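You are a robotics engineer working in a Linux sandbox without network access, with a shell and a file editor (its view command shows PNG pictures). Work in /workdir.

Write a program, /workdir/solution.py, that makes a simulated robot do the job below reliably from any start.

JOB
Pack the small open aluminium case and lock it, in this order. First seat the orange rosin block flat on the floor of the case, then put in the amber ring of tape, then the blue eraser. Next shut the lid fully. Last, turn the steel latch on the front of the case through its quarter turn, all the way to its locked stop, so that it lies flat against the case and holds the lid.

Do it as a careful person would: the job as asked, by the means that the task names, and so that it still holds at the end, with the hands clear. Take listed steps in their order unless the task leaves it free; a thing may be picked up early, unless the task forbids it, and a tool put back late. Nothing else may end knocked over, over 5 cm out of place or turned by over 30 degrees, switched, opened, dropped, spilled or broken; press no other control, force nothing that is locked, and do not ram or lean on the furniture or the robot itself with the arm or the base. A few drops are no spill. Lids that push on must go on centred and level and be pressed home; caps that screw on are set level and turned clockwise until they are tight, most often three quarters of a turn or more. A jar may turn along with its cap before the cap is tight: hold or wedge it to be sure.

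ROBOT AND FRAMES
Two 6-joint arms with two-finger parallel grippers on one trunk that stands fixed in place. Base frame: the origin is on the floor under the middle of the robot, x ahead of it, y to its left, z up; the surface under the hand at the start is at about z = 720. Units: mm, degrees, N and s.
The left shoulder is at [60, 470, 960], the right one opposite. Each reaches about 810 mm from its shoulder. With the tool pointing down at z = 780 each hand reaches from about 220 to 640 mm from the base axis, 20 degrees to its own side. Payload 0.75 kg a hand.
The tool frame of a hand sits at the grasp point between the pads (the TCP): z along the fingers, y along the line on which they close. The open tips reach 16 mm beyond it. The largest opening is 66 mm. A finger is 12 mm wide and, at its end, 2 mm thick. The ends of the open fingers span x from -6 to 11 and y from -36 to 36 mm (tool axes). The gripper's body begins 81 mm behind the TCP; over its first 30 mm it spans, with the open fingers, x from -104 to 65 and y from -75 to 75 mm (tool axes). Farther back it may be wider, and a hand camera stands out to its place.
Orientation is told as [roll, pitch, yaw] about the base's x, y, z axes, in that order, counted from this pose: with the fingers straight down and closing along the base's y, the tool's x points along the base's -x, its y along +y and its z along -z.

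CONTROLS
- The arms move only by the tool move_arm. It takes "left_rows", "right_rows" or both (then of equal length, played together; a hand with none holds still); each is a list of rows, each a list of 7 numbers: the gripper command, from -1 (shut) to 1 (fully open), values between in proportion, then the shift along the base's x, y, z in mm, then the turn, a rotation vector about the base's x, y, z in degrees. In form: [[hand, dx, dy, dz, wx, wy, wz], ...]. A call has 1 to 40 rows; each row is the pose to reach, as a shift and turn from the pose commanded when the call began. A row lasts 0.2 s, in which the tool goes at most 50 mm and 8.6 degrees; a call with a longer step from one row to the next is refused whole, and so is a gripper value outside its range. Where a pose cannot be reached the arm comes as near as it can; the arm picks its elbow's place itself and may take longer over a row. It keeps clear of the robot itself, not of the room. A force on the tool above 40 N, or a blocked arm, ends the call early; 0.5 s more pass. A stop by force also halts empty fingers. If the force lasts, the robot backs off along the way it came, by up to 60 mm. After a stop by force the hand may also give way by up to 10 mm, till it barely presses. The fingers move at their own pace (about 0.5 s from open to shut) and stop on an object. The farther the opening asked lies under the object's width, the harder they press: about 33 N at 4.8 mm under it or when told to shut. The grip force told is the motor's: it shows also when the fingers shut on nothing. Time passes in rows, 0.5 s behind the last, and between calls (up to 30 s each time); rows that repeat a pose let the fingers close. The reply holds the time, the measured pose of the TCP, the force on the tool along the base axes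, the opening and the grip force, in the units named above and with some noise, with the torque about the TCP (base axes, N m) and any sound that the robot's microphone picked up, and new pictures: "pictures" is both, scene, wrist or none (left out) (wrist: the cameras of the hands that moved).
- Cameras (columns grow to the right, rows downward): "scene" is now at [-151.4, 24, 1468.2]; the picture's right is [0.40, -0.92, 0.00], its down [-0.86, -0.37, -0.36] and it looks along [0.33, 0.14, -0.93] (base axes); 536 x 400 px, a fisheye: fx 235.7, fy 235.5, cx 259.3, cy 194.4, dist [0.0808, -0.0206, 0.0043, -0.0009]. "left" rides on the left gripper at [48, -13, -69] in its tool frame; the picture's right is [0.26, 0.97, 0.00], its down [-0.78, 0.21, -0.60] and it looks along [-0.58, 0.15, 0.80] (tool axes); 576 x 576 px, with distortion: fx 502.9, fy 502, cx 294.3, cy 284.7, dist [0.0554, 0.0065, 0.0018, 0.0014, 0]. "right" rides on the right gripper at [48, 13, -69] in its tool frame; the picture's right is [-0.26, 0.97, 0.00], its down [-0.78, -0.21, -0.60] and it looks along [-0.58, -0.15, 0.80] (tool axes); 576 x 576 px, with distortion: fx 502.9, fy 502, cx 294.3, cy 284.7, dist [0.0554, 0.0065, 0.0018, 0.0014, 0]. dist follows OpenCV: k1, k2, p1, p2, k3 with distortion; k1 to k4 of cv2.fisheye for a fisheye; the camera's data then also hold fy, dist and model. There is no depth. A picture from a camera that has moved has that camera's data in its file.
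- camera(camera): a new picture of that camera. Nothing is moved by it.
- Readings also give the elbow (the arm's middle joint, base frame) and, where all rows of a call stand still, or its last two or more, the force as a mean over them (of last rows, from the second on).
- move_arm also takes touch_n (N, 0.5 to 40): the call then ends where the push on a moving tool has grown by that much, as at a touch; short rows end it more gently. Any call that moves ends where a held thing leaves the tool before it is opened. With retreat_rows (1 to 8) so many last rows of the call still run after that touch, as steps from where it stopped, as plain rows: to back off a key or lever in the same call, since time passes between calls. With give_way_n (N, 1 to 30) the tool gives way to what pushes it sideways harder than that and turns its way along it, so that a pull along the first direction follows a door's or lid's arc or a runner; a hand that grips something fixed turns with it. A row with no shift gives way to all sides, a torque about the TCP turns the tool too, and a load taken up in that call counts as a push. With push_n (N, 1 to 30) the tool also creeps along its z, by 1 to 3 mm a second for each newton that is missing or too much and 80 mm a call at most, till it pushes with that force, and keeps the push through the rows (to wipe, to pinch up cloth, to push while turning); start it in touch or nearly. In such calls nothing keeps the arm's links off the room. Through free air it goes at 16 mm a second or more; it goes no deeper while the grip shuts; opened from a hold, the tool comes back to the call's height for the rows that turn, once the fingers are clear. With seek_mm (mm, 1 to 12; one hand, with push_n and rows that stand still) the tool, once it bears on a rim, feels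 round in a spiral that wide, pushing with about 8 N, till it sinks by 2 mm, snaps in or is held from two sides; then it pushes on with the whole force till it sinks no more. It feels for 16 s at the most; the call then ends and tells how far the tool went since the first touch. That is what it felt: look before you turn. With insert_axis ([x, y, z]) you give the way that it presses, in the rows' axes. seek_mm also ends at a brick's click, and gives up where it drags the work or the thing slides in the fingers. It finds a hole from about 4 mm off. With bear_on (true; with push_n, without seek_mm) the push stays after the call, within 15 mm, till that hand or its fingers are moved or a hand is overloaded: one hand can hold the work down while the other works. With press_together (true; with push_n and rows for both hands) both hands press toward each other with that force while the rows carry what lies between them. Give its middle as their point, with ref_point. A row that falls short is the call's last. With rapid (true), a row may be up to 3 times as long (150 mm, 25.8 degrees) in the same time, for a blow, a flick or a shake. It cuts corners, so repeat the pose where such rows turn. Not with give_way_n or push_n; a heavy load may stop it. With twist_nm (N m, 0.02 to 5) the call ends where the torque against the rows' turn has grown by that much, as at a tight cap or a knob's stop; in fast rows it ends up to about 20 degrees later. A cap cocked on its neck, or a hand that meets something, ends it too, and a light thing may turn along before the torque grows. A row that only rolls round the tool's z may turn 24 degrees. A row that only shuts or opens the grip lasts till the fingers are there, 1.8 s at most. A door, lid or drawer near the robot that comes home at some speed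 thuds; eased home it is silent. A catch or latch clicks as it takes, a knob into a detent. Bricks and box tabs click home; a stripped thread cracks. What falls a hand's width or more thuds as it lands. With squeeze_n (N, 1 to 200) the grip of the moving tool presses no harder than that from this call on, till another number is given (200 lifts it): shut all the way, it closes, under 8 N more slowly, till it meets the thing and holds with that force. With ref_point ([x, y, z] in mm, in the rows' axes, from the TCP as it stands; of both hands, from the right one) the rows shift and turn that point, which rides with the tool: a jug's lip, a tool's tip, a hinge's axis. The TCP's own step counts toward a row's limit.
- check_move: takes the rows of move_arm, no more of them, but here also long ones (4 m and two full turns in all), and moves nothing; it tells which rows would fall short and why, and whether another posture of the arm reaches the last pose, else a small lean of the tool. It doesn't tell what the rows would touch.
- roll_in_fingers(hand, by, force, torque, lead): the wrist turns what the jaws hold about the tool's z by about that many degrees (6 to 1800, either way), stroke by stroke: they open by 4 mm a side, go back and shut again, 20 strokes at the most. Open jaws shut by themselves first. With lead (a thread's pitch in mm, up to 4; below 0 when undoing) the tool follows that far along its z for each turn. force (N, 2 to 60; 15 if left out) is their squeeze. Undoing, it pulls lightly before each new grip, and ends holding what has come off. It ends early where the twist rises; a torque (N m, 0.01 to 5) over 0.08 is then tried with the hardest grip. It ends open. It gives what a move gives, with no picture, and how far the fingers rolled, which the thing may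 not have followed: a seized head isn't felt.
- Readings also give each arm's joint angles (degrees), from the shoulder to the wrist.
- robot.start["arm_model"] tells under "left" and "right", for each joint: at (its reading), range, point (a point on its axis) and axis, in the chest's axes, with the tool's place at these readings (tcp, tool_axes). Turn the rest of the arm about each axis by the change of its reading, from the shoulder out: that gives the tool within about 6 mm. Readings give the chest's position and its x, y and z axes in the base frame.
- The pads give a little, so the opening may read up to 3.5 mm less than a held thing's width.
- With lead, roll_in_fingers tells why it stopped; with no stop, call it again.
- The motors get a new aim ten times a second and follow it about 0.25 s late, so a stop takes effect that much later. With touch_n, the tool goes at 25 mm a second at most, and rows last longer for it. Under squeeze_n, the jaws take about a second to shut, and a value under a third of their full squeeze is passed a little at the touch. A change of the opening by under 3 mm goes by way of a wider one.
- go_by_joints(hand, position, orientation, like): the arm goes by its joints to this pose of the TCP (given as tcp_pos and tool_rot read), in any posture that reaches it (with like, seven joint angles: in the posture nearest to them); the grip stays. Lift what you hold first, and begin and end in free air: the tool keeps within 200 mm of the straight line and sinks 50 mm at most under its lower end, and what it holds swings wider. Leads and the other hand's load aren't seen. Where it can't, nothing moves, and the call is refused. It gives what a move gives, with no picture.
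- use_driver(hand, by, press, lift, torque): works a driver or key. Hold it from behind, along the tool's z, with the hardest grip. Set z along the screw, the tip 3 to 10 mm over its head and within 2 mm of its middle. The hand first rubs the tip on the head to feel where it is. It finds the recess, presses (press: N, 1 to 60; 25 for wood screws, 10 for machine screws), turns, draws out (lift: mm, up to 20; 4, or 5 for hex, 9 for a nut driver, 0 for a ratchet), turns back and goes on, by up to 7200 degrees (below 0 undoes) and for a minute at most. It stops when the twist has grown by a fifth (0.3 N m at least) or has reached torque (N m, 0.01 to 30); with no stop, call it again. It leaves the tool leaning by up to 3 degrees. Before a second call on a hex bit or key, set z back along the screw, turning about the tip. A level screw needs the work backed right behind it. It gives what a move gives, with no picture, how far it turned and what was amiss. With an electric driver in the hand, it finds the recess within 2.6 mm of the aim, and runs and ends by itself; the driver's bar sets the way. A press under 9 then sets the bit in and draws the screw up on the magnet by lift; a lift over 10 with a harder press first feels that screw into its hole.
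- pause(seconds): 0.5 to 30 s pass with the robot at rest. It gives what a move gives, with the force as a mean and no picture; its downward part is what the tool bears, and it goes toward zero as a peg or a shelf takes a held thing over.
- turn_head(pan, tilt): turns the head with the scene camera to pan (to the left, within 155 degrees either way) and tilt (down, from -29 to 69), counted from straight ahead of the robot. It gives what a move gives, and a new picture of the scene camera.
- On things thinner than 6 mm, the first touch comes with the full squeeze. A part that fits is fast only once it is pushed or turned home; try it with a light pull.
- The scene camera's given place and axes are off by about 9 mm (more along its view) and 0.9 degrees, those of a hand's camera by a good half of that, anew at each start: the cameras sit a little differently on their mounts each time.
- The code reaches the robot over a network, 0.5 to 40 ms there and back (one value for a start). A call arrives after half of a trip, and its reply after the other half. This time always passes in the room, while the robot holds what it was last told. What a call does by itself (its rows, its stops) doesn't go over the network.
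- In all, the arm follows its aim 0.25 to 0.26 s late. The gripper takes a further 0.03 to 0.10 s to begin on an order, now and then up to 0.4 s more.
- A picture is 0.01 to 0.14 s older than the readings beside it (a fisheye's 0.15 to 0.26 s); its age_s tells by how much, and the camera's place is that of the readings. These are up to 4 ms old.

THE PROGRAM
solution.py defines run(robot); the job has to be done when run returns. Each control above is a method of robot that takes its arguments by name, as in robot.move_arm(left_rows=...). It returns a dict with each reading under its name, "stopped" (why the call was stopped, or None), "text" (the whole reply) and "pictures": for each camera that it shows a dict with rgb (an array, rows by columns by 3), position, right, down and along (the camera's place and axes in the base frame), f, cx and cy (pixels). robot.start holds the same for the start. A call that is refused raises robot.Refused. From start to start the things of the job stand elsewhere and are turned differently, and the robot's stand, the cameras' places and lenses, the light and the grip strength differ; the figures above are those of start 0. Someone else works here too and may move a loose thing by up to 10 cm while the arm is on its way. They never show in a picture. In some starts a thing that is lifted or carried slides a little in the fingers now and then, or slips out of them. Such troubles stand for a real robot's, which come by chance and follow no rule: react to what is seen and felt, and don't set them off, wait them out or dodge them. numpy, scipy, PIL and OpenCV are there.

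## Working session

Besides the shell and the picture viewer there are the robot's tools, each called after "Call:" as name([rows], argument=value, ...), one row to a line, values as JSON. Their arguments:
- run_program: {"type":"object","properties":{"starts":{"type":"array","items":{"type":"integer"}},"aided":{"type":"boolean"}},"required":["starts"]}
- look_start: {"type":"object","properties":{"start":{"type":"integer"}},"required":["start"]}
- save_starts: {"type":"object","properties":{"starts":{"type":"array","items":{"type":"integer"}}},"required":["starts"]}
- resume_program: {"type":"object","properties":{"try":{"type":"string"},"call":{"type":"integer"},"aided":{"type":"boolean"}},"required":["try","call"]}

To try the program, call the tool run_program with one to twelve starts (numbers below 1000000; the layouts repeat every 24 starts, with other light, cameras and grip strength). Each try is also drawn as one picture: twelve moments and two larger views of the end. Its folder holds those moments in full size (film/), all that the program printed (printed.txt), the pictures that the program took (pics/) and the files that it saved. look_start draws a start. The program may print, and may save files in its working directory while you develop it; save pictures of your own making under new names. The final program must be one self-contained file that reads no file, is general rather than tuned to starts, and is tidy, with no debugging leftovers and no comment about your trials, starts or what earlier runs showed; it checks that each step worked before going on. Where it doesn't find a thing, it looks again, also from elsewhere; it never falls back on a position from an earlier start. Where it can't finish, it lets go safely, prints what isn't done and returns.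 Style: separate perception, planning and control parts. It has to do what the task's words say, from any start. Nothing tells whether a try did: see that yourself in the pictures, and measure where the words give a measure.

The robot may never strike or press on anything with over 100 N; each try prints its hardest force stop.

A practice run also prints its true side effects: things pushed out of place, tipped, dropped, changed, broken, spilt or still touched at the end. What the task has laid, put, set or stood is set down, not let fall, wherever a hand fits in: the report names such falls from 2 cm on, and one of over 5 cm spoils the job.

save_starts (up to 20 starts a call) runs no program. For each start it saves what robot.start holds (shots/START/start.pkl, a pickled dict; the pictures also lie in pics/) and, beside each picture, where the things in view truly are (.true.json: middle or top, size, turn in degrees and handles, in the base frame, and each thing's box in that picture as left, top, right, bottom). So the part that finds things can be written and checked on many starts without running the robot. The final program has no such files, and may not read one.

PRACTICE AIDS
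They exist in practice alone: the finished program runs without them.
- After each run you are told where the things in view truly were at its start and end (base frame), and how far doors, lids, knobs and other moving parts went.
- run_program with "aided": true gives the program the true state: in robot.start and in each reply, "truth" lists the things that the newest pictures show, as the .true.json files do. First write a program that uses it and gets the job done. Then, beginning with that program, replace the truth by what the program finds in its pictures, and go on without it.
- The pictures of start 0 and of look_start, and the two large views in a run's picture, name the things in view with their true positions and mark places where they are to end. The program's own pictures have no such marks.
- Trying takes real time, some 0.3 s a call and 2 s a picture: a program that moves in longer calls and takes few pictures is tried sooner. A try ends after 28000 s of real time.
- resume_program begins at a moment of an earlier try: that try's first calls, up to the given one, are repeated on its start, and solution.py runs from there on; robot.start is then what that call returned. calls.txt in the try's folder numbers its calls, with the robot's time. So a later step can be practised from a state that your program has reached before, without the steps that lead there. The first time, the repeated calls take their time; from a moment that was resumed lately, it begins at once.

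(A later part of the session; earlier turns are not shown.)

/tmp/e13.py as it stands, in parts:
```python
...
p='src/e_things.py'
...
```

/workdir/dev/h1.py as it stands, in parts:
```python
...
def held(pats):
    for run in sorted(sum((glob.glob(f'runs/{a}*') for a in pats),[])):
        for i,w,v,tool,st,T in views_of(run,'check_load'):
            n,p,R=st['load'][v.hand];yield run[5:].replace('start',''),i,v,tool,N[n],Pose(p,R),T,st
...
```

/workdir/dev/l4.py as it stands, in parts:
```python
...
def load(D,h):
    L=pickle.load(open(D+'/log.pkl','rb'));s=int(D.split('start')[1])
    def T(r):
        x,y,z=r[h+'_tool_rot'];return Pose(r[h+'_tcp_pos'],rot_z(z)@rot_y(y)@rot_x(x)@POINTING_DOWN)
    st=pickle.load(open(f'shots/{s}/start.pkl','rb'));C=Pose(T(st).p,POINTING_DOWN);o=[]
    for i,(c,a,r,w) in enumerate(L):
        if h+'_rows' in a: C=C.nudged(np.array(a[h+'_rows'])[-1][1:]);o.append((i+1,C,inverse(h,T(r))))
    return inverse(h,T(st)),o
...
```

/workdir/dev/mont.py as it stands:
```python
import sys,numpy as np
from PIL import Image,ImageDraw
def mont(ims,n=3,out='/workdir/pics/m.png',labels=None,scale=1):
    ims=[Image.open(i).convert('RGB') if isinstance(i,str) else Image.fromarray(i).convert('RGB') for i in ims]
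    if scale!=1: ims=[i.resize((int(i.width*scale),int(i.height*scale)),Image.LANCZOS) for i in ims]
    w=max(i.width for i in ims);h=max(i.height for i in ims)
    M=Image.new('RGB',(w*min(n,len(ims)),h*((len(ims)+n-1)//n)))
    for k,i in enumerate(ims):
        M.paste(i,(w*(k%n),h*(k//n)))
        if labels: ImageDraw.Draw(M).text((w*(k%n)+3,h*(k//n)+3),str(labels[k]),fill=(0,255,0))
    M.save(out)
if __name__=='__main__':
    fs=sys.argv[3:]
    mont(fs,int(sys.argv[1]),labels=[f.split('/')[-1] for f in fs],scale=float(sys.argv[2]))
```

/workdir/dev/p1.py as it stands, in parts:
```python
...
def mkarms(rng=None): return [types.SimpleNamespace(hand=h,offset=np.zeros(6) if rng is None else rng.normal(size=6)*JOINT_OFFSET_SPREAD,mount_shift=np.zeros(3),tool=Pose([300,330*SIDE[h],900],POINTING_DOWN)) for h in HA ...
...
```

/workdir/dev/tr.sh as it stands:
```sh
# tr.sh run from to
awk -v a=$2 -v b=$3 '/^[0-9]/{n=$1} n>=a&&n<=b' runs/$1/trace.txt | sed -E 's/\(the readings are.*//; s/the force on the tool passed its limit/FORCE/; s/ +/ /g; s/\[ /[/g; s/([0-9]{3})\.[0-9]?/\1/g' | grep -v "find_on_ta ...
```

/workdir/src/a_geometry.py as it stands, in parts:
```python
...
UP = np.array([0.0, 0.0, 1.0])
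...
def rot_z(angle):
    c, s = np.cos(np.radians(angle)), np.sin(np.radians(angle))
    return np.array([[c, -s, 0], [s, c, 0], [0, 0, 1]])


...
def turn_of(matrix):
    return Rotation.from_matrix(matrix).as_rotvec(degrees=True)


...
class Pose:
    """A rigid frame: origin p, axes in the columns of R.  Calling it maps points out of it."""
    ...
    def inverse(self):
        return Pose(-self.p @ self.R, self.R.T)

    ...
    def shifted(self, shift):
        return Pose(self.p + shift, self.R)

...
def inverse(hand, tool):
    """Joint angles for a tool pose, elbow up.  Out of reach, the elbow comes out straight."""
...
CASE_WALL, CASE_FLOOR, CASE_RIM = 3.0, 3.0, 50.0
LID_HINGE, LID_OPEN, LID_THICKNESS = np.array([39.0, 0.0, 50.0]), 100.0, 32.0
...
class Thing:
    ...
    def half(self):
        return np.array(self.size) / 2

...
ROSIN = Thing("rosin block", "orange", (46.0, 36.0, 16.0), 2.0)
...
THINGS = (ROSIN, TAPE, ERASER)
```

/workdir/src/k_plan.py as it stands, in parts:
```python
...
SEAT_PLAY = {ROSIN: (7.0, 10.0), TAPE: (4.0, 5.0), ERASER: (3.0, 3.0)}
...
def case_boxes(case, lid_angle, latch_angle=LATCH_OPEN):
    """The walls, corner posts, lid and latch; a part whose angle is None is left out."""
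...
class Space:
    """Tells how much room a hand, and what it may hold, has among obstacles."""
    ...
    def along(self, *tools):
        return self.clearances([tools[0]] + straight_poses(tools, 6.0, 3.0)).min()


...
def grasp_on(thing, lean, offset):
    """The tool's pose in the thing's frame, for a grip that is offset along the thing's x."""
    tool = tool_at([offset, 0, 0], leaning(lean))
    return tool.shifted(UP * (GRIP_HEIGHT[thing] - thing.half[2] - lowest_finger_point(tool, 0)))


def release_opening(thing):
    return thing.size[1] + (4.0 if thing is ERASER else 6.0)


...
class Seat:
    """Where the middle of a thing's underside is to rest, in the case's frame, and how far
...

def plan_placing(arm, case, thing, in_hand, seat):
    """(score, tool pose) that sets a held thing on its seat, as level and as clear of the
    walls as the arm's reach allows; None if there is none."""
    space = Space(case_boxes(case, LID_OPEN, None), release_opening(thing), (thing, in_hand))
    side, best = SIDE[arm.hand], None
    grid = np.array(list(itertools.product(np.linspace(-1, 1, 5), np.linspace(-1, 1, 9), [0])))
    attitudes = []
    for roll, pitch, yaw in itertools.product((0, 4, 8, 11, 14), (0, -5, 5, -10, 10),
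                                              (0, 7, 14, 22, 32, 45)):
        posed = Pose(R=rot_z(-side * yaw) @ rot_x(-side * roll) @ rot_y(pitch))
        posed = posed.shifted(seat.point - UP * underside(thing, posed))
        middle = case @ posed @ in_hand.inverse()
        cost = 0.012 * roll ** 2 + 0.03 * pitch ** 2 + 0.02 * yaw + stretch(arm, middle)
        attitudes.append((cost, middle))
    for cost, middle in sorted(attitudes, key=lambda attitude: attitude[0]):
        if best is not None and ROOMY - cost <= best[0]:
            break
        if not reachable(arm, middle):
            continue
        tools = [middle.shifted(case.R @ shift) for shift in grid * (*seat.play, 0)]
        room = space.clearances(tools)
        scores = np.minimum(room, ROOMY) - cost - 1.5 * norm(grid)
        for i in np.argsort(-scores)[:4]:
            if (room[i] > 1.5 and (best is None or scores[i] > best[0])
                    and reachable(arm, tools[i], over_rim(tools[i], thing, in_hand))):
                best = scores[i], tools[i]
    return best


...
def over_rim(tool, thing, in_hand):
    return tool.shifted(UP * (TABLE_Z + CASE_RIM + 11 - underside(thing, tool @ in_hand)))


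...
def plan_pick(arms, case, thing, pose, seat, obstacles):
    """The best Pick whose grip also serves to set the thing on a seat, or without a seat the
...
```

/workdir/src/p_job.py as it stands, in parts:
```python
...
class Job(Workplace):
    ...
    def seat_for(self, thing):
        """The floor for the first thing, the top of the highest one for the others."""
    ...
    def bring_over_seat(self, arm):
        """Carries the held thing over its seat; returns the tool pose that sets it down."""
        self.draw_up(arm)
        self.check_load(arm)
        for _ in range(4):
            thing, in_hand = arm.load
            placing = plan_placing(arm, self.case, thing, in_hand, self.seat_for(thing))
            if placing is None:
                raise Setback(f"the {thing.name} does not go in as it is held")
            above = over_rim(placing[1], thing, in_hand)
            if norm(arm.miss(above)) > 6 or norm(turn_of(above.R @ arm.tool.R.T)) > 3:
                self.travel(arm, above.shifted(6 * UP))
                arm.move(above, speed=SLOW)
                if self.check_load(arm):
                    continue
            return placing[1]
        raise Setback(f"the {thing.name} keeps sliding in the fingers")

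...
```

```bash
cd /workdir && bash dev/tr.sh 026_start65 28 85; echo ------; bash dev/tr.sh 026_start67 26 50
```

```text
28 76s r survey/scan/travel/park/go to [292 -340 875] miss [1.1 -0.1 -1.7] w 66.3 q120 F14
29 79s l survey/scan/travel/go to [279 97.9 926] miss [-0.9 0.7 0.7] w 66.1 q79 F20
30 PIC l
 find_on_table eraser 0.85 [482 235 723] 50
 plan_pick ('right', 'lean 26', np.float64(54.0)) True
31 87s l close_in/travel/park/go to [292 340 875] miss [1.9 -1.7 -0.6] w 66.1 q119 F15
32 90s r close_in/travel/go to [384 -209 774] miss [-2.4 -1.9 -1. ] w 66.3 q116 F13
33 PIC r rosin=343,-201,728 y-106 t0;
SETBACK the rosin block is no longer where it was
34 94s r locate/survey/scan/travel/go to [266 -240 943] miss [0.8 0.6 1.2] w 66.3 q106 F10
35 PIC r
 find_on_table rosin block 0.68 [343 -198 726] -16
 plan_pick ('right', 'lean 26', np.float64(54.0)) True
36 102s r close_in/travel/go to [311 -189 774] miss [-0.6 -0.7 -1.1] w 66.3 q122 F7
37 PIC r
 find_on_table rosin block 0.97 [341 -203 727] -15
39 106s r close_in to [330 -200 743] miss [1.2 0.8 0.3] w 54.1 q121 F10
40 PIC r
 find_on_table rosin block 0.97 [340 -203 728] -15
41 109s r take to [340 -203 728] miss [-0. -0.5 -0.7] w 54.1 q121 F11
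44 113s r take to [340 -203 760] miss [-1.1 0.3 -0.7] w 34.8 q121 F15
45 PIC r rosin=342,-201,761 y-105 t0;
 find_held 0.93 [0.5 -0. -1.1] [0. -0.2 -0.4]
SETBACK the rosin block does not go in as it is held
46 122s r empty_hands/lay_aside/travel/go to [329 -210 757 ] miss [1.2 0.3 0.4] w 34.8 q93 F15
47 124s r empty_hands/lay_aside/lower to [329 -210 749 ] miss [0.2 -0.7 0.4] w 34.7 q93 F13
48 126s r empty_hands/lay_aside/lower to [329 -210 736 ] miss [2.1 1.2 0.6] w 34.7 q92 F16
49 127s r empty_hands/lay_aside/lower to [329 -210 722 ] miss [4.9 3.9 12.8] w 35.0 q92 F28
51 131s r empty_hands/lay_aside/let_go to [332 -207 785 ] miss [2. 1.3 0.8] w 42.0 q92 F9
53 140s r empty_hands/view_case/travel/go to [393 -2.8 833] miss [0.1 0.4 -0.4] w 65.9 q72 F20
54 PIC r rosin=337,-205,728 y110 t0;
 fit_case 0.91
55 144s r locate/survey/scan/travel/go to [266 -240 943] miss [-0.3 -1.5 -0.1] w 65.9 q107 F15
56 PIC r
 find_on_table rosin block 0.69 [337 -203 726] 17
 plan_pick ('right', 'lean 26', np.float64(54.0)) True
57 155s r close_in/travel/go to [369 -194 774] miss [2.5 -0.5 -0.9] w 65.9 q81 F11
58 PIC r
 find_on_table rosin block 0.97 [334 -205 728] 20
60 159s r close_in to [344 -202 744] miss [0.1 -0.7 -1.4] w 54.0 q88 F6
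61 PIC r
 find_on_table rosin block 0.97 [334 -206 729] 20
62 161s r take to [334 -206 729] miss [-0.6 0.5 -1.1] w 54.0 q90 F5
65 165s r take to [334 -206 761] miss [0.2 0.9 1.2] w 34.9 q91 F17
66 PIC r rosin=338,-205,762 y110 t1;
 find_held 0.95 [-0.5 -0.1 -0.7] [-0.7 0.3 -0.1]
SETBACK the rosin block does not go in as it is held
67 168s r empty_hands/lay_aside/travel/go to [329 -210 756] miss [0.8 0.5 0. ] w 34.9 q92 F6
68 169s r empty_hands/lay_aside/lower to [329 -210 748] miss [-0.4 -1.1 -2.3] w 34.9 q92 F7
69 171s r empty_hands/lay_aside/lower to [329 -210 735] miss [-0.1 2.3 -0.7] w 34.9 q92 F14
70 173s r empty_hands/lay_aside/lower to [329 -210 721] miss [2.8 1.7 6.2] w 34.9 q91 F24
72 177s r empty_hands/lay_aside/let_go to [334 -209 785 ] miss [2.7 -0.2 3. ] w 41.8 q91 F8
74 185s r empty_hands/view_case/travel/go to [393 -3.1 833] miss [0.1 -0. -0.7] w 65.9 q71 F19
75 PIC r rosin=336,-208,728 y110 t0;
 fit_case 0.91
76 190s r locate/survey/scan/travel/go to [266 -240 943] miss [0.2 -0.7 1.2] w 65.9 q106 F14
77 PIC r
 find_on_table rosin block 0.70 [336 -205 727] 19
 plan_pick ('right', 'lean 26', np.float64(54.0)) True
78 201s r close_in/travel/go to [367 -194 775] miss [0.3 -0.6 -2.4] w 65.9 q81 F18
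79 PIC r
 find_on_table rosin block 0.97 [332 -208 728] 20
81 205s r close_in to [343 -204 744] miss [-0.9 0.4 -0.6] w 54.0 q89 F8
82 PIC r
 find_on_table rosin block 0.97 [332 -208 729] 20
83 207s r take to [332 -208 728] miss [0.4 0.1 0.1] w 54.0 q91 F7
------
26 72s r survey/scan/travel/go to [267 -98.7 928] miss [1.7 0.6 0.8] w 66.1 q80 F17
27 PIC r
 find_on_table rosin block 0.93 [415 -231 727] 141
28 76s r survey/scan/travel/park/go to [292 -340 875] miss [0. -0.5 -0.8] w 66.1 q120 F15
29 79s l survey/scan/travel/go to [281 91.9 937] miss [-0.1 -1.9 -1.2] w 66.0 q75 F21
30 PIC l
 find_on_table ring of tape 0.88 [233 107 725] 11
 find_on_table eraser 0.84 [441 108 723] 9
 plan_pick ('right', 'lean 15', np.float64(54.0)) True
31 88s l close_in/travel/park/go to [292 340 875] miss [-0.2 0.7 -1. ] w 66.0 q120 F16
32 91s r close_in/travel/go to [401 -220 779] miss [-0.7 -0.5 -0.5] w 66.1 q105 F14
33 PIC r
 find_on_table rosin block 0.97 [414 -232 727] -40
35 95s r close_in to [412 -231 743] miss [1.9 0.3 1.2] w 54.3 q105 F11
36 PIC r
 find_on_table rosin block 0.97 [413 -232 727] -40
37 98s r take to [418 -236 726] miss [0.6 0.1 0. ] w 54.3 q105 F11
40 103s r take to [418 -236 758] miss [-2.1 -0.2 -1.5] w 34.8 q105 F12
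41 PIC r rosin=410,-233,759 y50 t1;
 find_held 0.96 [0.4 0. -0.7] [-0.4 -0. -0.1]
42 111s r set_in_case/bring_over_seat/travel/go to [481 6.8 797] miss [-2.6 -0.7 -2.6] w 34.8 q48 F6
43 112s r set_in_case/bring_over_seat to [481 6.8 791] miss [-1.6 -1.5 -2.3] w 34.8 q48 F6
44 PIC r rosin=472,3,790 y97 t6;
 find_held 0.81 [0.9 0.3 -3.8] [0. -12. -0.]
SETBACK the rosin block does not go in as it is held
45 121s r empty_hands/lay_aside/travel/go to [336 -207 751] miss [2.5 -0.3 0.9] w 34.8 q115 F7
46 123s r empty_hands/lay_aside/lower to [336 -207 743] miss [0. 1.6 -0.9] w 34.8 q115 F7
47 125s r empty_hands/lay_aside/lower to [336 -207 730] miss [0.7 -1.2 0.2] w 34.8 q115 F6
48 127s r empty_hands/lay_aside/lower to [336 -207 716] miss [3.5 3.3 7.9] w 34.8 q115 F21
49 128s r empty_hands/lay_aside/let_go to [340 -204 728] miss [-0.2 -0.4 -1.1] w 34.8 q115 F13
```

```bash
cd /workdir && cat dev/p6.py | head -30; echo; cat dev/h1.py | head -30; ls dev; cat dev/rest.py
```

```text
"""plans for things that have been moved at random"""
from p1 import *
import re
def full(s):
    case,P=layout(s)
    for d in sorted(glob.glob('runs/0*/trace.txt')):
        if int(re.search(r'start(\d+)',d)[1])%24==s:
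            t=open(d).read()
            for n,th in zip(('rosin','tape','eraser'),THINGS):
                m=re.search(n+r'=(-?\d+),(-?\d+),(72\d) y(-?\d+)',t)
                if m and th not in P: P[th]=Pose(list(map(int,m.groups()[:3])),rot_z(int(m[4])+90*(th is ROSIN)))
    return case,P
def one(seed):
    rng=np.random.default_rng(seed);s=seed%24;case,P=full(s);i=rng.integers(3);th=THINGS[i]
    if th not in P: return None
    arms=mkarms();rest={t:p for t,p in P.items() if THINGS.index(t)>i}
    obs=case_boxes(case,100)+[Box(p,-t.half,t.half) for t,p in rest.items()]
    for _ in range(100):
        a=rng.uniform(0,360);pose=Pose(P[th].p+rot_z(a)@[rng.uniform(50,100),0,0],rot_z(rng.uniform(-12,12))@P[th].R)
        pts=pose(thing_points(th));gap=min(b.distance(pts).min() for b in obs+[whole_case(case)])
        if gap>6 and pts[:,0].min()>case.p[0]-280: break
    seat=Seat(np.array([2.*(i>0),0,(3,19,31)[i]]),SEAT_PLAY[th])
    k=plan_pick(arms,case,th,pose,seat,obs);kind='seat'
    if k is None: k=plan_pick(arms,case,th,pose,None,obs);kind='any' if k else 'NONE'
    return kind,s,th.name,pose.p[:2].round(),round(pose.yaw),'rel',(pose.p-case.p)[:2].round(),'gap %.0f'%gap,k and (k.arm.hand,round(180-k.grasp.tilt),round(k.width))
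if __name__=='__main__':
    from multiprocessing import Pool
    n=0
    for r in Pool().imap(one,range(int(sys.argv[1]),int(sys.argv[2]))):
        n+=r is not None

from common import *
N={t.name:t for t in THINGS}
def held(pats):
    for run in sorted(sum((glob.glob(f'runs/{a}*') for a in pats),[])):
        for i,w,v,tool,st,T in views_of(run,'check_load'):
            n,p,R=st['load'][v.hand];yield run[5:].replace('start',''),i,v,tool,N[n],Pose(p,R),T,st
if __name__=='__main__':
    ims=[]
    for run,i,v,tool,th,e,T,st in held(sys.argv[2:]):
        if th is THINGS[int(sys.argv[1])]:
            im=np.ascontiguousarray(v.rgb.astype(np.uint8));dots(im,v.project(e(th.hull)),r=1.5)
            im=cv2.resize(im[60:420,110:470],(200,200),interpolation=cv2.INTER_AREA);cv2.putText(im,f'{run} {i}',(2,12),0,.4,(255,255,0));ims.append(im)
    while len(ims)%6: ims.append(ims[0]*0)
    cv2.imwrite('/tmp/a.png',np.vstack([np.hstack(ims[k:k+6]) for k in range(0,len(ims),6)])[...,::-1])
a1.py
a2.py
a3.py
a4.py
a5.py
a6.py
a7.py
a8.py
c1.py
c2.py
c3.py
common.py
cv.py
dbg0.py
dbg1.py
drop.py
e1.py
e2.py
e3.py
e4.py
e5.py
e6.py
e7.py
e8.py
e9.py
ed.py
f1.py
f2.py
f3.py
f4.py
f5.py
f6.py
fits.pkl
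g1.py
g2.py
h1.py
h2.py
h3.py
h4.py
h5.py
h6.py
h7.py
i1.py
i2.py
i3.py
i4.py
k1.py
k2.py
l1.py
l2.py
l3.py
l4.py
lint.py
mk.py
mont.py
p1.py
p2.py
p3.py
p5.py
p6.py
pv.py
r1.py
r2.py
rest.py
rest1.py
s1.py
s2.py
s3.py
s4.py
s5.py
s6.py
s7.py
s8.py
sm.py
stage.py
tr.sh
views.pkl
xlib.py
zoom.py

def run(robot):
    job=restore(robot)
    for t in THINGS:
        if t not in job.packed: persist(lambda: job.pack(t), 9)
    persist(job.shut_lid,4);persist(job.lock_latch,4)
    for a in job.arms: job.park(a)
```

```bash
cd /workdir && cat dev/common.py dev/p1.py | cut -c1-260; cat > dev/p7.py <<'E'
from p1 import *
from h1 import held
for run,i,v,tool,th,e,T,st in held(['026_start65']):
    if th is not ROSIN: continue
    arms=mkarms();arm=next(a for a in arms if a.hand==v.hand);arm.offset=st['off'][v.hand]
    case=Pose(*st['case']);seat=Seat(UP*CASE_FLOOR,SEAT_PLAY[th])
    print(i,e.p.round(1),turn_of(e.R).round())
    def show(ih):
        r=plan_placing(arm,case,th,ih,seat)
        if r is None: return None
        sp=Space(case_boxes(case,LID_OPEN,None),release_opening(th),(th,ih));P=case.inverse()@r[1]@ih
        return round(r[0],1),'room',sp.along(r[1]).round(1),P.p.round(1),turn_of(P.R).round(),(inverse(arm.hand,r[1])-arm.offset).round(),(inverse(arm.hand,over_rim(r[1],th,ih))-arm.offset).round()
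    print('  ',show(e))
for lean in (9,15,20,26,32):
    for off in (0,6,-6):
        ih=grasp_on(ROSIN,lean,off).inverse();th=ROSIN
        print(lean,off,ih.p.round(1),show(ih))
E
cd /workdir && python3 dev/p7.py
```

```text
import sys,glob,pickle,json; sys.path.insert(0,'/workdir/dev')
from mont import mont; from zoom import zoom
exec(''.join(open(f).read() for f in sorted(glob.glob('/workdir/src/*.py'))))
np.set_printoptions(precision=2,suppress=True,linewidth=170)
def dots(im,pts,c=(0,255,0),r=1):
    for p in np.reshape(pts,(-1,2)): cv2.circle(im,(int(round(p[0]*8)),int(round(p[1]*8))),int(r*8),c,-1,cv2.LINE_AA,3)
    return im
NM={'parts case lid':'lid','parts case latch':'latch','aluminium parts case':'case','rosin block':'rosin','amber tape roll':'tape','blue eraser':'eraser','parts case handle':'handle'}
def views_of(run,key=''):
    """yields (index, where, view, tool, state, truth so far) for the pictures of a run"""
    T={}
    for i,(c,a,r,st) in enumerate(pickle.load(open(run+'/log.pkl','rb'))):
        T.update({NM[t['name']]:t for t in r['truth'] if t['name'] in NM})
        if c=='camera' and a['camera']!='scene' and key in st['where']:
            h=a['camera'];v=HandView(h,r['pictures'][h],r[h+'_width'],st['mount'][h])
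            yield i+1,st['where'],v,forward(h,inverse(h,v.tool)+st['off'][h]),st,dict(T)
def true_case(T): c=T['case'];return Pose([*c['centre'][:2],720],rot_z(c['yaw']+90))
def rectify(v,pose,origin,u,w,nu,nw,k=6):
    g=np.array(origin)+np.arange(nu*k)[None,:,None]/k*np.array(u)+np.arange(nw*k)[:,None,None]/k*np.array(w)
    im=np.ascontiguousarray(sample(v.rgb,v.project(pose(g))).astype(np.uint8))
    for a in range(0,nu,10): cv2.line(im,(a*k,0),(a*k,8),(0,255,0));cv2.putText(im,'%d'%(np.dot(origin,np.abs(u))+a*sum(u)),(a*k-10,20),0,.38,(0,255,0))
    for a in range(0,nw,10): cv2.line(im,(0,a*k),(8,a*k),(0,255,0));cv2.putText(im,'%d'%(np.dot(origin,np.abs(w))+a*sum(w)),(10,a*k+4),0,.38,(0,255,0))
    return im
def job_at(run,k):
    """the Job as it stood before call k"""
    import types
    L=pickle.load(open(f'/workdir/runs/{run}/log.pkl','rb'));st=L[k-1][3];N={t.name:t for t in THINGS}
    job=Job(types.SimpleNamespace(start=L[k-2][2]));job.case=Pose(*st['case']);job.lid_angle=st['lid']
    job.packed={N[n]:Pose(*v) for n,v in st['packed'].items()};job.lying={N[n]:Pose(*v) for n,v in st['lying'].items()}
    for a in job.arms:
        a.offset=st['off'][a.hand];a.mount_shift=st['mount'][a.hand]
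        if a.hand in st['load']: n,p,R=st['load'][a.hand];a.load=N[n],Pose(p,R)
    return job,L
from common import *
import time,types
N={'rosin block':ROSIN,'amber tape roll':TAPE,'blue eraser':ERASER}
def layout(s):
    T={}
    for f in glob.glob(f'shots/{s}/pics/*.true.json'): T.update({t['name']:t for t in json.load(open(f))['things']})
    c=T['aluminium parts case']['centre'] if 'aluminium parts case' in T else T['parts case']['top']
    return Pose([c[0],c[1],720]),{th:Pose(T[n]['centre'],rot_z(T[n]['yaw']+90*(th is ROSIN))) for n,th in N.items() if n in T}
def mkarms(rng=None): return [types.SimpleNamespace(hand=h,offset=np.zeros(6) if rng is None else rng.normal(size=6)*JOINT_OFFSET_SPREAD,mount_shift=np.zeros(3),tool=Pose([300,330*SIDE[h],900],POINTING_DOWN)) for h in HANDS]
def one(s):
    arms=mkarms();case,P=layout(s);o='%2d %3.0f,%3.0f'%(s,*case.p[:2])
    for th,z,play in zip(THINGS,(3,19,31),SEAT_PLAY.values()):
        if th not in P: continue
        pose=P.pop(th);obs=case_boxes(case,100)+[Box(p,-t.half,t.half) for t,p in P.items()];seat=Seat(np.array([2.*(z>3),0,z]),play)
        t0=time.time();k=plan_pick(arms,case,th,pose,seat,obs)
        if k is None: o+=' | NONE';continue
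        ih=k.in_hand;sc,T=plan_placing(k.arm,case,th,ih,seat);E=case.inverse()@T@ih
        o+=' | %s l%2.0f op%2.0f q%3.0f; r%3.1f t%2.0f y%3.0f q%2.0f %s'%(k.arm.hand[0],180-k.grasp.tilt,k.opening,inverse(k.arm.hand,k.grasp)[2],Space(case_boxes(case,100),release_opening(th),(th,ih)).along(T),E.tilt,E.yaw,inverse(k.arm.hand,T)[2],E.p[:2].rou
    return o
if __name__=='__main__':
    from multiprocessing import Pool
    for o in Pool().imap(one,map(int,sys.argv[1:])): print(o,flush=True)
45 [ 2.1  0.  15. ] [  -0. -154.   -0.]
   None
66 [ 2.3  0.  14.5] [  -0. -154.   -0.]
   None
87 [ 2.   0.  15.9] [  -0. -154.   -0.]
   (np.float64(-6.2), 'room', np.float64(2.2), array([ 3.5, 10. , 14.9]), array([ 7.,  6., 14.]), array([48., 68., 38., -9., 52., 38.]), array([48., 63., 37., -9., 57., 37.]))
91 [ 2.   0.  15.9] [  -0. -154.   -0.]
   (np.float64(-6.2), 'room', np.float64(2.2), array([ 3.5, 10. , 14.9]), array([ 7.,  6., 14.]), array([48., 68., 38., -9., 52., 38.]), array([48., 63., 37., -9., 57., 37.]))
9 0 [ 2.2  0.  14.3] None
9 6 [ 8.2  0.  13.3] (np.float64(-10.0), 'room', np.float64(2.1), array([ 3.5, 10. , 18.1]), array([15., -9.,  6.]), array([47., 68., 38., -5., 50., 42.]), array([47., 63., 38., -4., 56., 42.]))
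9 -6 [-3.7  0.  15.2] None
15 0 [ 2.2  0.  14.8] None
15 6 [ 8.   0.  13.3] (np.float64(-6.9), 'room', np.float64(2.1), array([-0. , 10. , 16.6]), array([ 9., -9., 13.]), array([ 49.,  66.,  44., -13.,  45.,  42.]), array([ 49.,  60.,  44., -12.,  51.,  41.]))
15 -6 [-3.6  0.  16.4] None
20 0 [ 2.2  0.  15.2] None
20 6 [ 7.9  0.  13.2] None
20 -6 [-3.4  0.  17.3] None
26 0 [ 2.3  0.  15.7] (np.float64(-6.3), 'room', np.float64(2.3), array([ 3.5, 10. , 14.9]), array([ 7.,  6., 14.]), array([48., 68., 37., -9., 52., 38.]), array([48., 63., 37., -9., 57., 37.]))
26 6 [ 7.7  0.  13.1] None
26 -6 [-3.   0.  18.3] (np.float64(-10.0), 'room', np.float64(2.6), array([-0. , 10. , 17.4]), array([10., 11., 15.]), array([47., 68., 37., -2., 55., 34.]), array([47., 63., 36., -2., 61., 34.]))
32 0 [ 2.6  0.  16.1] (np.float64(-7.1), 'room', np.float64(2.8), array([ 3.5, 10. , 16.6]), array([ 7., 11., 15.]), array([ 49.,  67.,  40., -10.,  50.,  39.]), array([49., 62., 39., -9., 56., 38.]))
32 6 [ 7.6  0.  12.9] (np.float64(-7.6), 'room', np.float64(3.8), array([-0. , 10. , 16.6]), array([ 7., 11., 15.]), array([ 49.,  68.,  38., -10.,  51.,  39.]), array([49., 63., 37., -9., 57., 38.]))
32 -6 [-2.5  0.  19.3] (np.float64(-9.7), 'room', np.float64(1.9), array([ 7. , -0. , 15.6]), array([ 3., 10.,  7.]), array([ 50.,  68.,  38., -17.,  55.,  49.]), array([ 50.,  63.,  37., -16.,  61.,  48.]))
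```

```bash
cd /workdir && python3 - <<'E'
import pickle
s=pickle.load(open('shots/0/start.pkl','rb'))
for j in s['arm_model']['right']['joints'] if 'joints' in s['arm_model']['right'] else [s['arm_model']['right']]: print(j)
E
cat > dev/p8.py <<'E'
"""placing at the far case, with random joint offsets and grips that are a little off"""
from p1 import *
def one(seed):
    rng=np.random.default_rng(seed);arms=mkarms(rng);case=Pose([520+rng.normal()*1.5,rng.normal()*1.5,720],rot_z(rng.normal()*.7));o=[]
    for th,z in zip(THINGS,(3,19,31)):
        pose=Pose([340,rng.choice([-200,200]),720+th.half[2]],rot_z(rng.uniform(0,180)));seat=Seat(np.array([(z>3)*7,(z>3)*rng.uniform(-9,9),z]),SEAT_PLAY[th])
        t=time.time();k=plan_pick(arms,case,th,pose,seat,case_boxes(case,100));t=time.time()-t
        if k is None: o.append('NONE');continue
        kw={'least_room':0.3} if 'least_room' in plan_placing.__code__.co_varnames else {}
        ok=[plan_placing(k.arm,case,th,k.in_hand.shifted(rng.normal(size=3)*[1,0,1]),seat,**kw) is not None for _ in range(8)]
        sc,T=plan_placing(k.arm,case,th,k.in_hand,seat);E=case.inverse()@T@k.in_hand
        o.append('%s %d/8 s%.0f t%.0f r%.1f %.0fs'%(k.arm.hand[0],sum(ok),sc,E.tilt,Space(case_boxes(case,100,None),release_opening(th),(th,k.in_hand)).along(T),t))
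    return seed,o
if __name__=='__main__':
    from multiprocessing import Pool
    for r in Pool().imap(one,range(24)): print(*r,flush=True)
E
time python3 dev/p8.py; nproc
```

```text
{'at': [50.49, 9.24, 0.0, 82.51, 0.05, 88.98, 50.38], 'range': [[-175.0, 175.0], [-104.0, 70.0], [0.0, 0.0], [2.0, 178.0], [-175.0, 175.0], [-105.0, 126.0], [-175.0, 175.0]], 'point': [[60.0, -470.0, -48.1], [60.0, -470.0, 0.0], [60.0, -470.0, 0.0], [128.0, -387.5, 286.5], [255.2, -233.3, 280.4], [318.8, -156.1, 277.4], [317.9, -157.1, 172.6]], 'axis': [[0.0, 0.0, 1.0], [-0.7715, 0.6362, 0.0], [0.0, 0.0, 0.0], [-0.7715, 0.6362, 0.0], [0.6359, 0.7711, -0.0306], [-0.7715, 0.6363, 0.0009], [-0.0088, -0.0093, -0.9999]], 'slides': [False, False, False, False, False, False, False], 'tcp': [317.1, -158.0, 77.6], 'tool_axes': [[-1.0, -0.001, 0.008], [-0.0011, 1.0, -0.0093], [-0.008, -0.0093, -0.9999]]}
0 ['l 8/8 s-6 t11 r3.4 5s', 'r 8/8 s1 t4 r4.5 1s', 'r 8/8 s5 t0 r6.4 2s']
1 ['r 8/8 s-7 t9 r2.5 5s', 'r 8/8 s3 t4 r5.5 1s', 'l 8/8 s5 t0 r6.4 2s']
2 ['r 7/8 s-5 t6 r2.8 5s', 'l 8/8 s2 t4 r5.7 1s', 'l 8/8 s5 t0 r6.4 2s']
3 ['l 7/8 s-7 t13 r2.1 4s', 'l 8/8 s2 t4 r5.2 1s', 'l 8/8 s5 t0 r6.4 2s']
4 ['l 6/8 s-6 t6 r2.8 4s', 'r 8/8 s0 t5 r3.5 1s', 'r 8/8 s5 t0 r6.4 2s']
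5 ['l 7/8 s-5 t9 r2.3 4s', 'l 8/8 s3 t4 r5.5 1s', 'r 8/8 s5 t0 r6.4 1s']
6 ['r 8/8 s-5 t6 r2.8 5s', 'r 8/8 s3 t4 r5.5 1s', 'r 8/8 s5 t0 r6.4 2s']
7 ['l 6/8 s-6 t9 r2.3 4s', 'l 8/8 s1 t4 r4.8 1s', 'l 8/8 s5 t0 r6.4 1s']
8 ['l 6/8 s-6 t13 r2.1 4s', 'r 8/8 s-2 t5 r2.8 1s', 'l 8/8 s5 t0 r6.4 2s']
9 ['r 6/8 s-7 t13 r2.1 4s', 'l 8/8 s4 t4 r5.5 1s', 'r 8/8 s5 t0 r6.4 2s']
10 ['r 8/8 s-7 t13 r2.1 4s', 'l 8/8 s2 t4 r5.5 1s', 'l 8/8 s5 t0 r6.4 2s']
11 ['r 8/8 s-7 t9 r2.3 4s', 'l 8/8 s1 t4 r4.7 1s', 'l 8/8 s4 t0 r6.4 1s']
12 ['r 8/8 s-6 t13 r2.8 4s', 'r 8/8 s3 t4 r5.2 1s', 'l 8/8 s5 t0 r6.4 2s']
13 ['l 7/8 s-7 t13 r2.1 3s', 'r 8/8 s-0 t0 r4.1 1s', 'l 8/8 s4 t0 r6.4 2s']
14 ['l 6/8 s-3 t6 r2.8 4s', 'l 8/8 s1 t5 r5.8 1s', 'l 8/8 s5 t0 r6.4 2s']
15 ['r 6/8 s-5 t6 r2.8 4s', 'r 8/8 s3 t4 r5.5 1s', 'r 8/8 s5 t0 r6.4 1s']
16 ['r 8/8 s-6 t13 r2.8 4s', 'r 8/8 s-1 t5 r1.5 1s', 'r 8/8 s5 t0 r6.4 2s']
17 ['l 6/8 s-4 t6 r2.8 4s', 'l 8/8 s3 t4 r5.5 1s', 'l 8/8 s5 t0 r6.4 2s']
18 ['r 8/8 s-6 t6 r2.8 5s', 'r 8/8 s1 t4 r5.2 1s', 'r 8/8 s4 t0 r6.4 2s']
19 ['l 5/8 s-6 t6 r2.8 4s', 'l 8/8 s1 t4 r5.7 1s', 'l 8/8 s5 t0 r6.4 1s']
20 ['l 6/8 s-6 t6 r2.8 4s', 'l 8/8 s3 t4 r5.5 1s', 'r 8/8 s5 t0 r6.4 2s']
21 ['r 7/8 s-8 t13 r2.1 0s', 'l 8/8 s1 t5 r5.1 1s', 'l 8/8 s5 t0 r6.4 1s']
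22 ['r 8/8 s-6 t6 r2.8 4s', 'l 8/8 s0 t5 r5.1 1s', 'r 8/8 s5 t0 r6.4 2s']
23 ['r 7/8 s-6 t6 r2.8 4s', 'r 8/8 s0 t4 r5.0 1s', 'r 8/8 s4 t0 r6.4 1s']
2
real	2m8.636s
user	3m55.866s
sys	0m15.383s
```

```bash
cd /workdir && cat dev/ed.py && python3 - <<'E'
import re
p='src/k_plan.py';s=open(p).read()
s=s.replace('def plan_placing(arm, case, thing, in_hand, seat):','def plan_placing(arm, case, thing, in_hand, seat, least_room=1.5):')
s=s.replace('''        for i in np.argsort(-scores)[:4]:
            if (room[i] > 1.5 and (best''','''        for i in np.argsort(-scores)[:8]:
            if (room[i] > least_room and (best''')
open(p,'w').write(s)
p='src/p_job.py';s=open(p).read()
s=s.replace('placing = plan_placing(arm, self.case, thing, in_hand, self.seat_for(thing))','placing = plan_placing(arm, self.case, thing, in_hand, self.seat_for(thing), 0.5)')
open(p,'w').write(s)
E
sed -i "s/'least_room':0.3/'least_room':0.5/; s/range(24)/range(12)/" dev/p8.py; time python3 dev/p8.py
```

```text
def sub(p,a,b):
    s=open(p).read();assert s.count(a)==1,(p,a,s.count(a));open(p,'w').write(s.replace(a,b))
def cut(p,a,b,new):
    s=open(p).read();i=s.index(a);j=s.index(b,i) if b else len(s);open(p,'w').write(s[:i]+new+s[j:])
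0 ['l 8/8 s-6 t11 r3.4 4s', 'r 8/8 s1 t4 r4.5 1s', 'r 8/8 s5 t0 r6.4 2s']
1 ['r 8/8 s-7 t9 r2.5 4s', 'r 8/8 s3 t4 r5.5 1s', 'l 8/8 s5 t0 r6.4 2s']
2 ['r 8/8 s-5 t6 r2.8 4s', 'l 8/8 s2 t4 r5.7 1s', 'l 8/8 s5 t0 r6.4 2s']
3 ['l 8/8 s-7 t13 r2.1 4s', 'l 8/8 s2 t4 r5.2 1s', 'l 8/8 s5 t0 r6.4 2s']
4 ['l 8/8 s-6 t6 r2.8 4s', 'r 8/8 s0 t5 r3.5 1s', 'r 8/8 s5 t0 r6.4 2s']
5 ['l 8/8 s-5 t9 r2.3 4s', 'l 8/8 s3 t4 r5.5 1s', 'r 8/8 s5 t0 r6.4 1s']
6 ['r 8/8 s-5 t6 r2.8 5s', 'r 8/8 s3 t4 r5.5 1s', 'r 8/8 s5 t0 r6.4 2s']
7 ['l 8/8 s-6 t9 r2.3 4s', 'l 8/8 s1 t4 r4.8 1s', 'l 8/8 s5 t0 r6.4 1s']
8 ['l 8/8 s-6 t13 r2.1 4s', 'r 8/8 s-2 t5 r2.8 1s', 'l 8/8 s5 t0 r6.4 2s']
9 ['r 8/8 s-7 t13 r2.1 4s', 'l 8/8 s4 t4 r5.5 1s', 'r 8/8 s5 t0 r6.4 2s']
10 ['r 8/8 s-7 t13 r2.1 4s', 'l 8/8 s2 t4 r5.5 1s', 'l 8/8 s5 t0 r6.4 2s']
11 ['r 8/8 s-7 t9 r2.3 4s', 'l 8/8 s1 t4 r4.7 1s', 'l 8/8 s4 t0 r6.4 1s']
real	1m9.204s
user	1m56.643s
sys	0m19.114s
```

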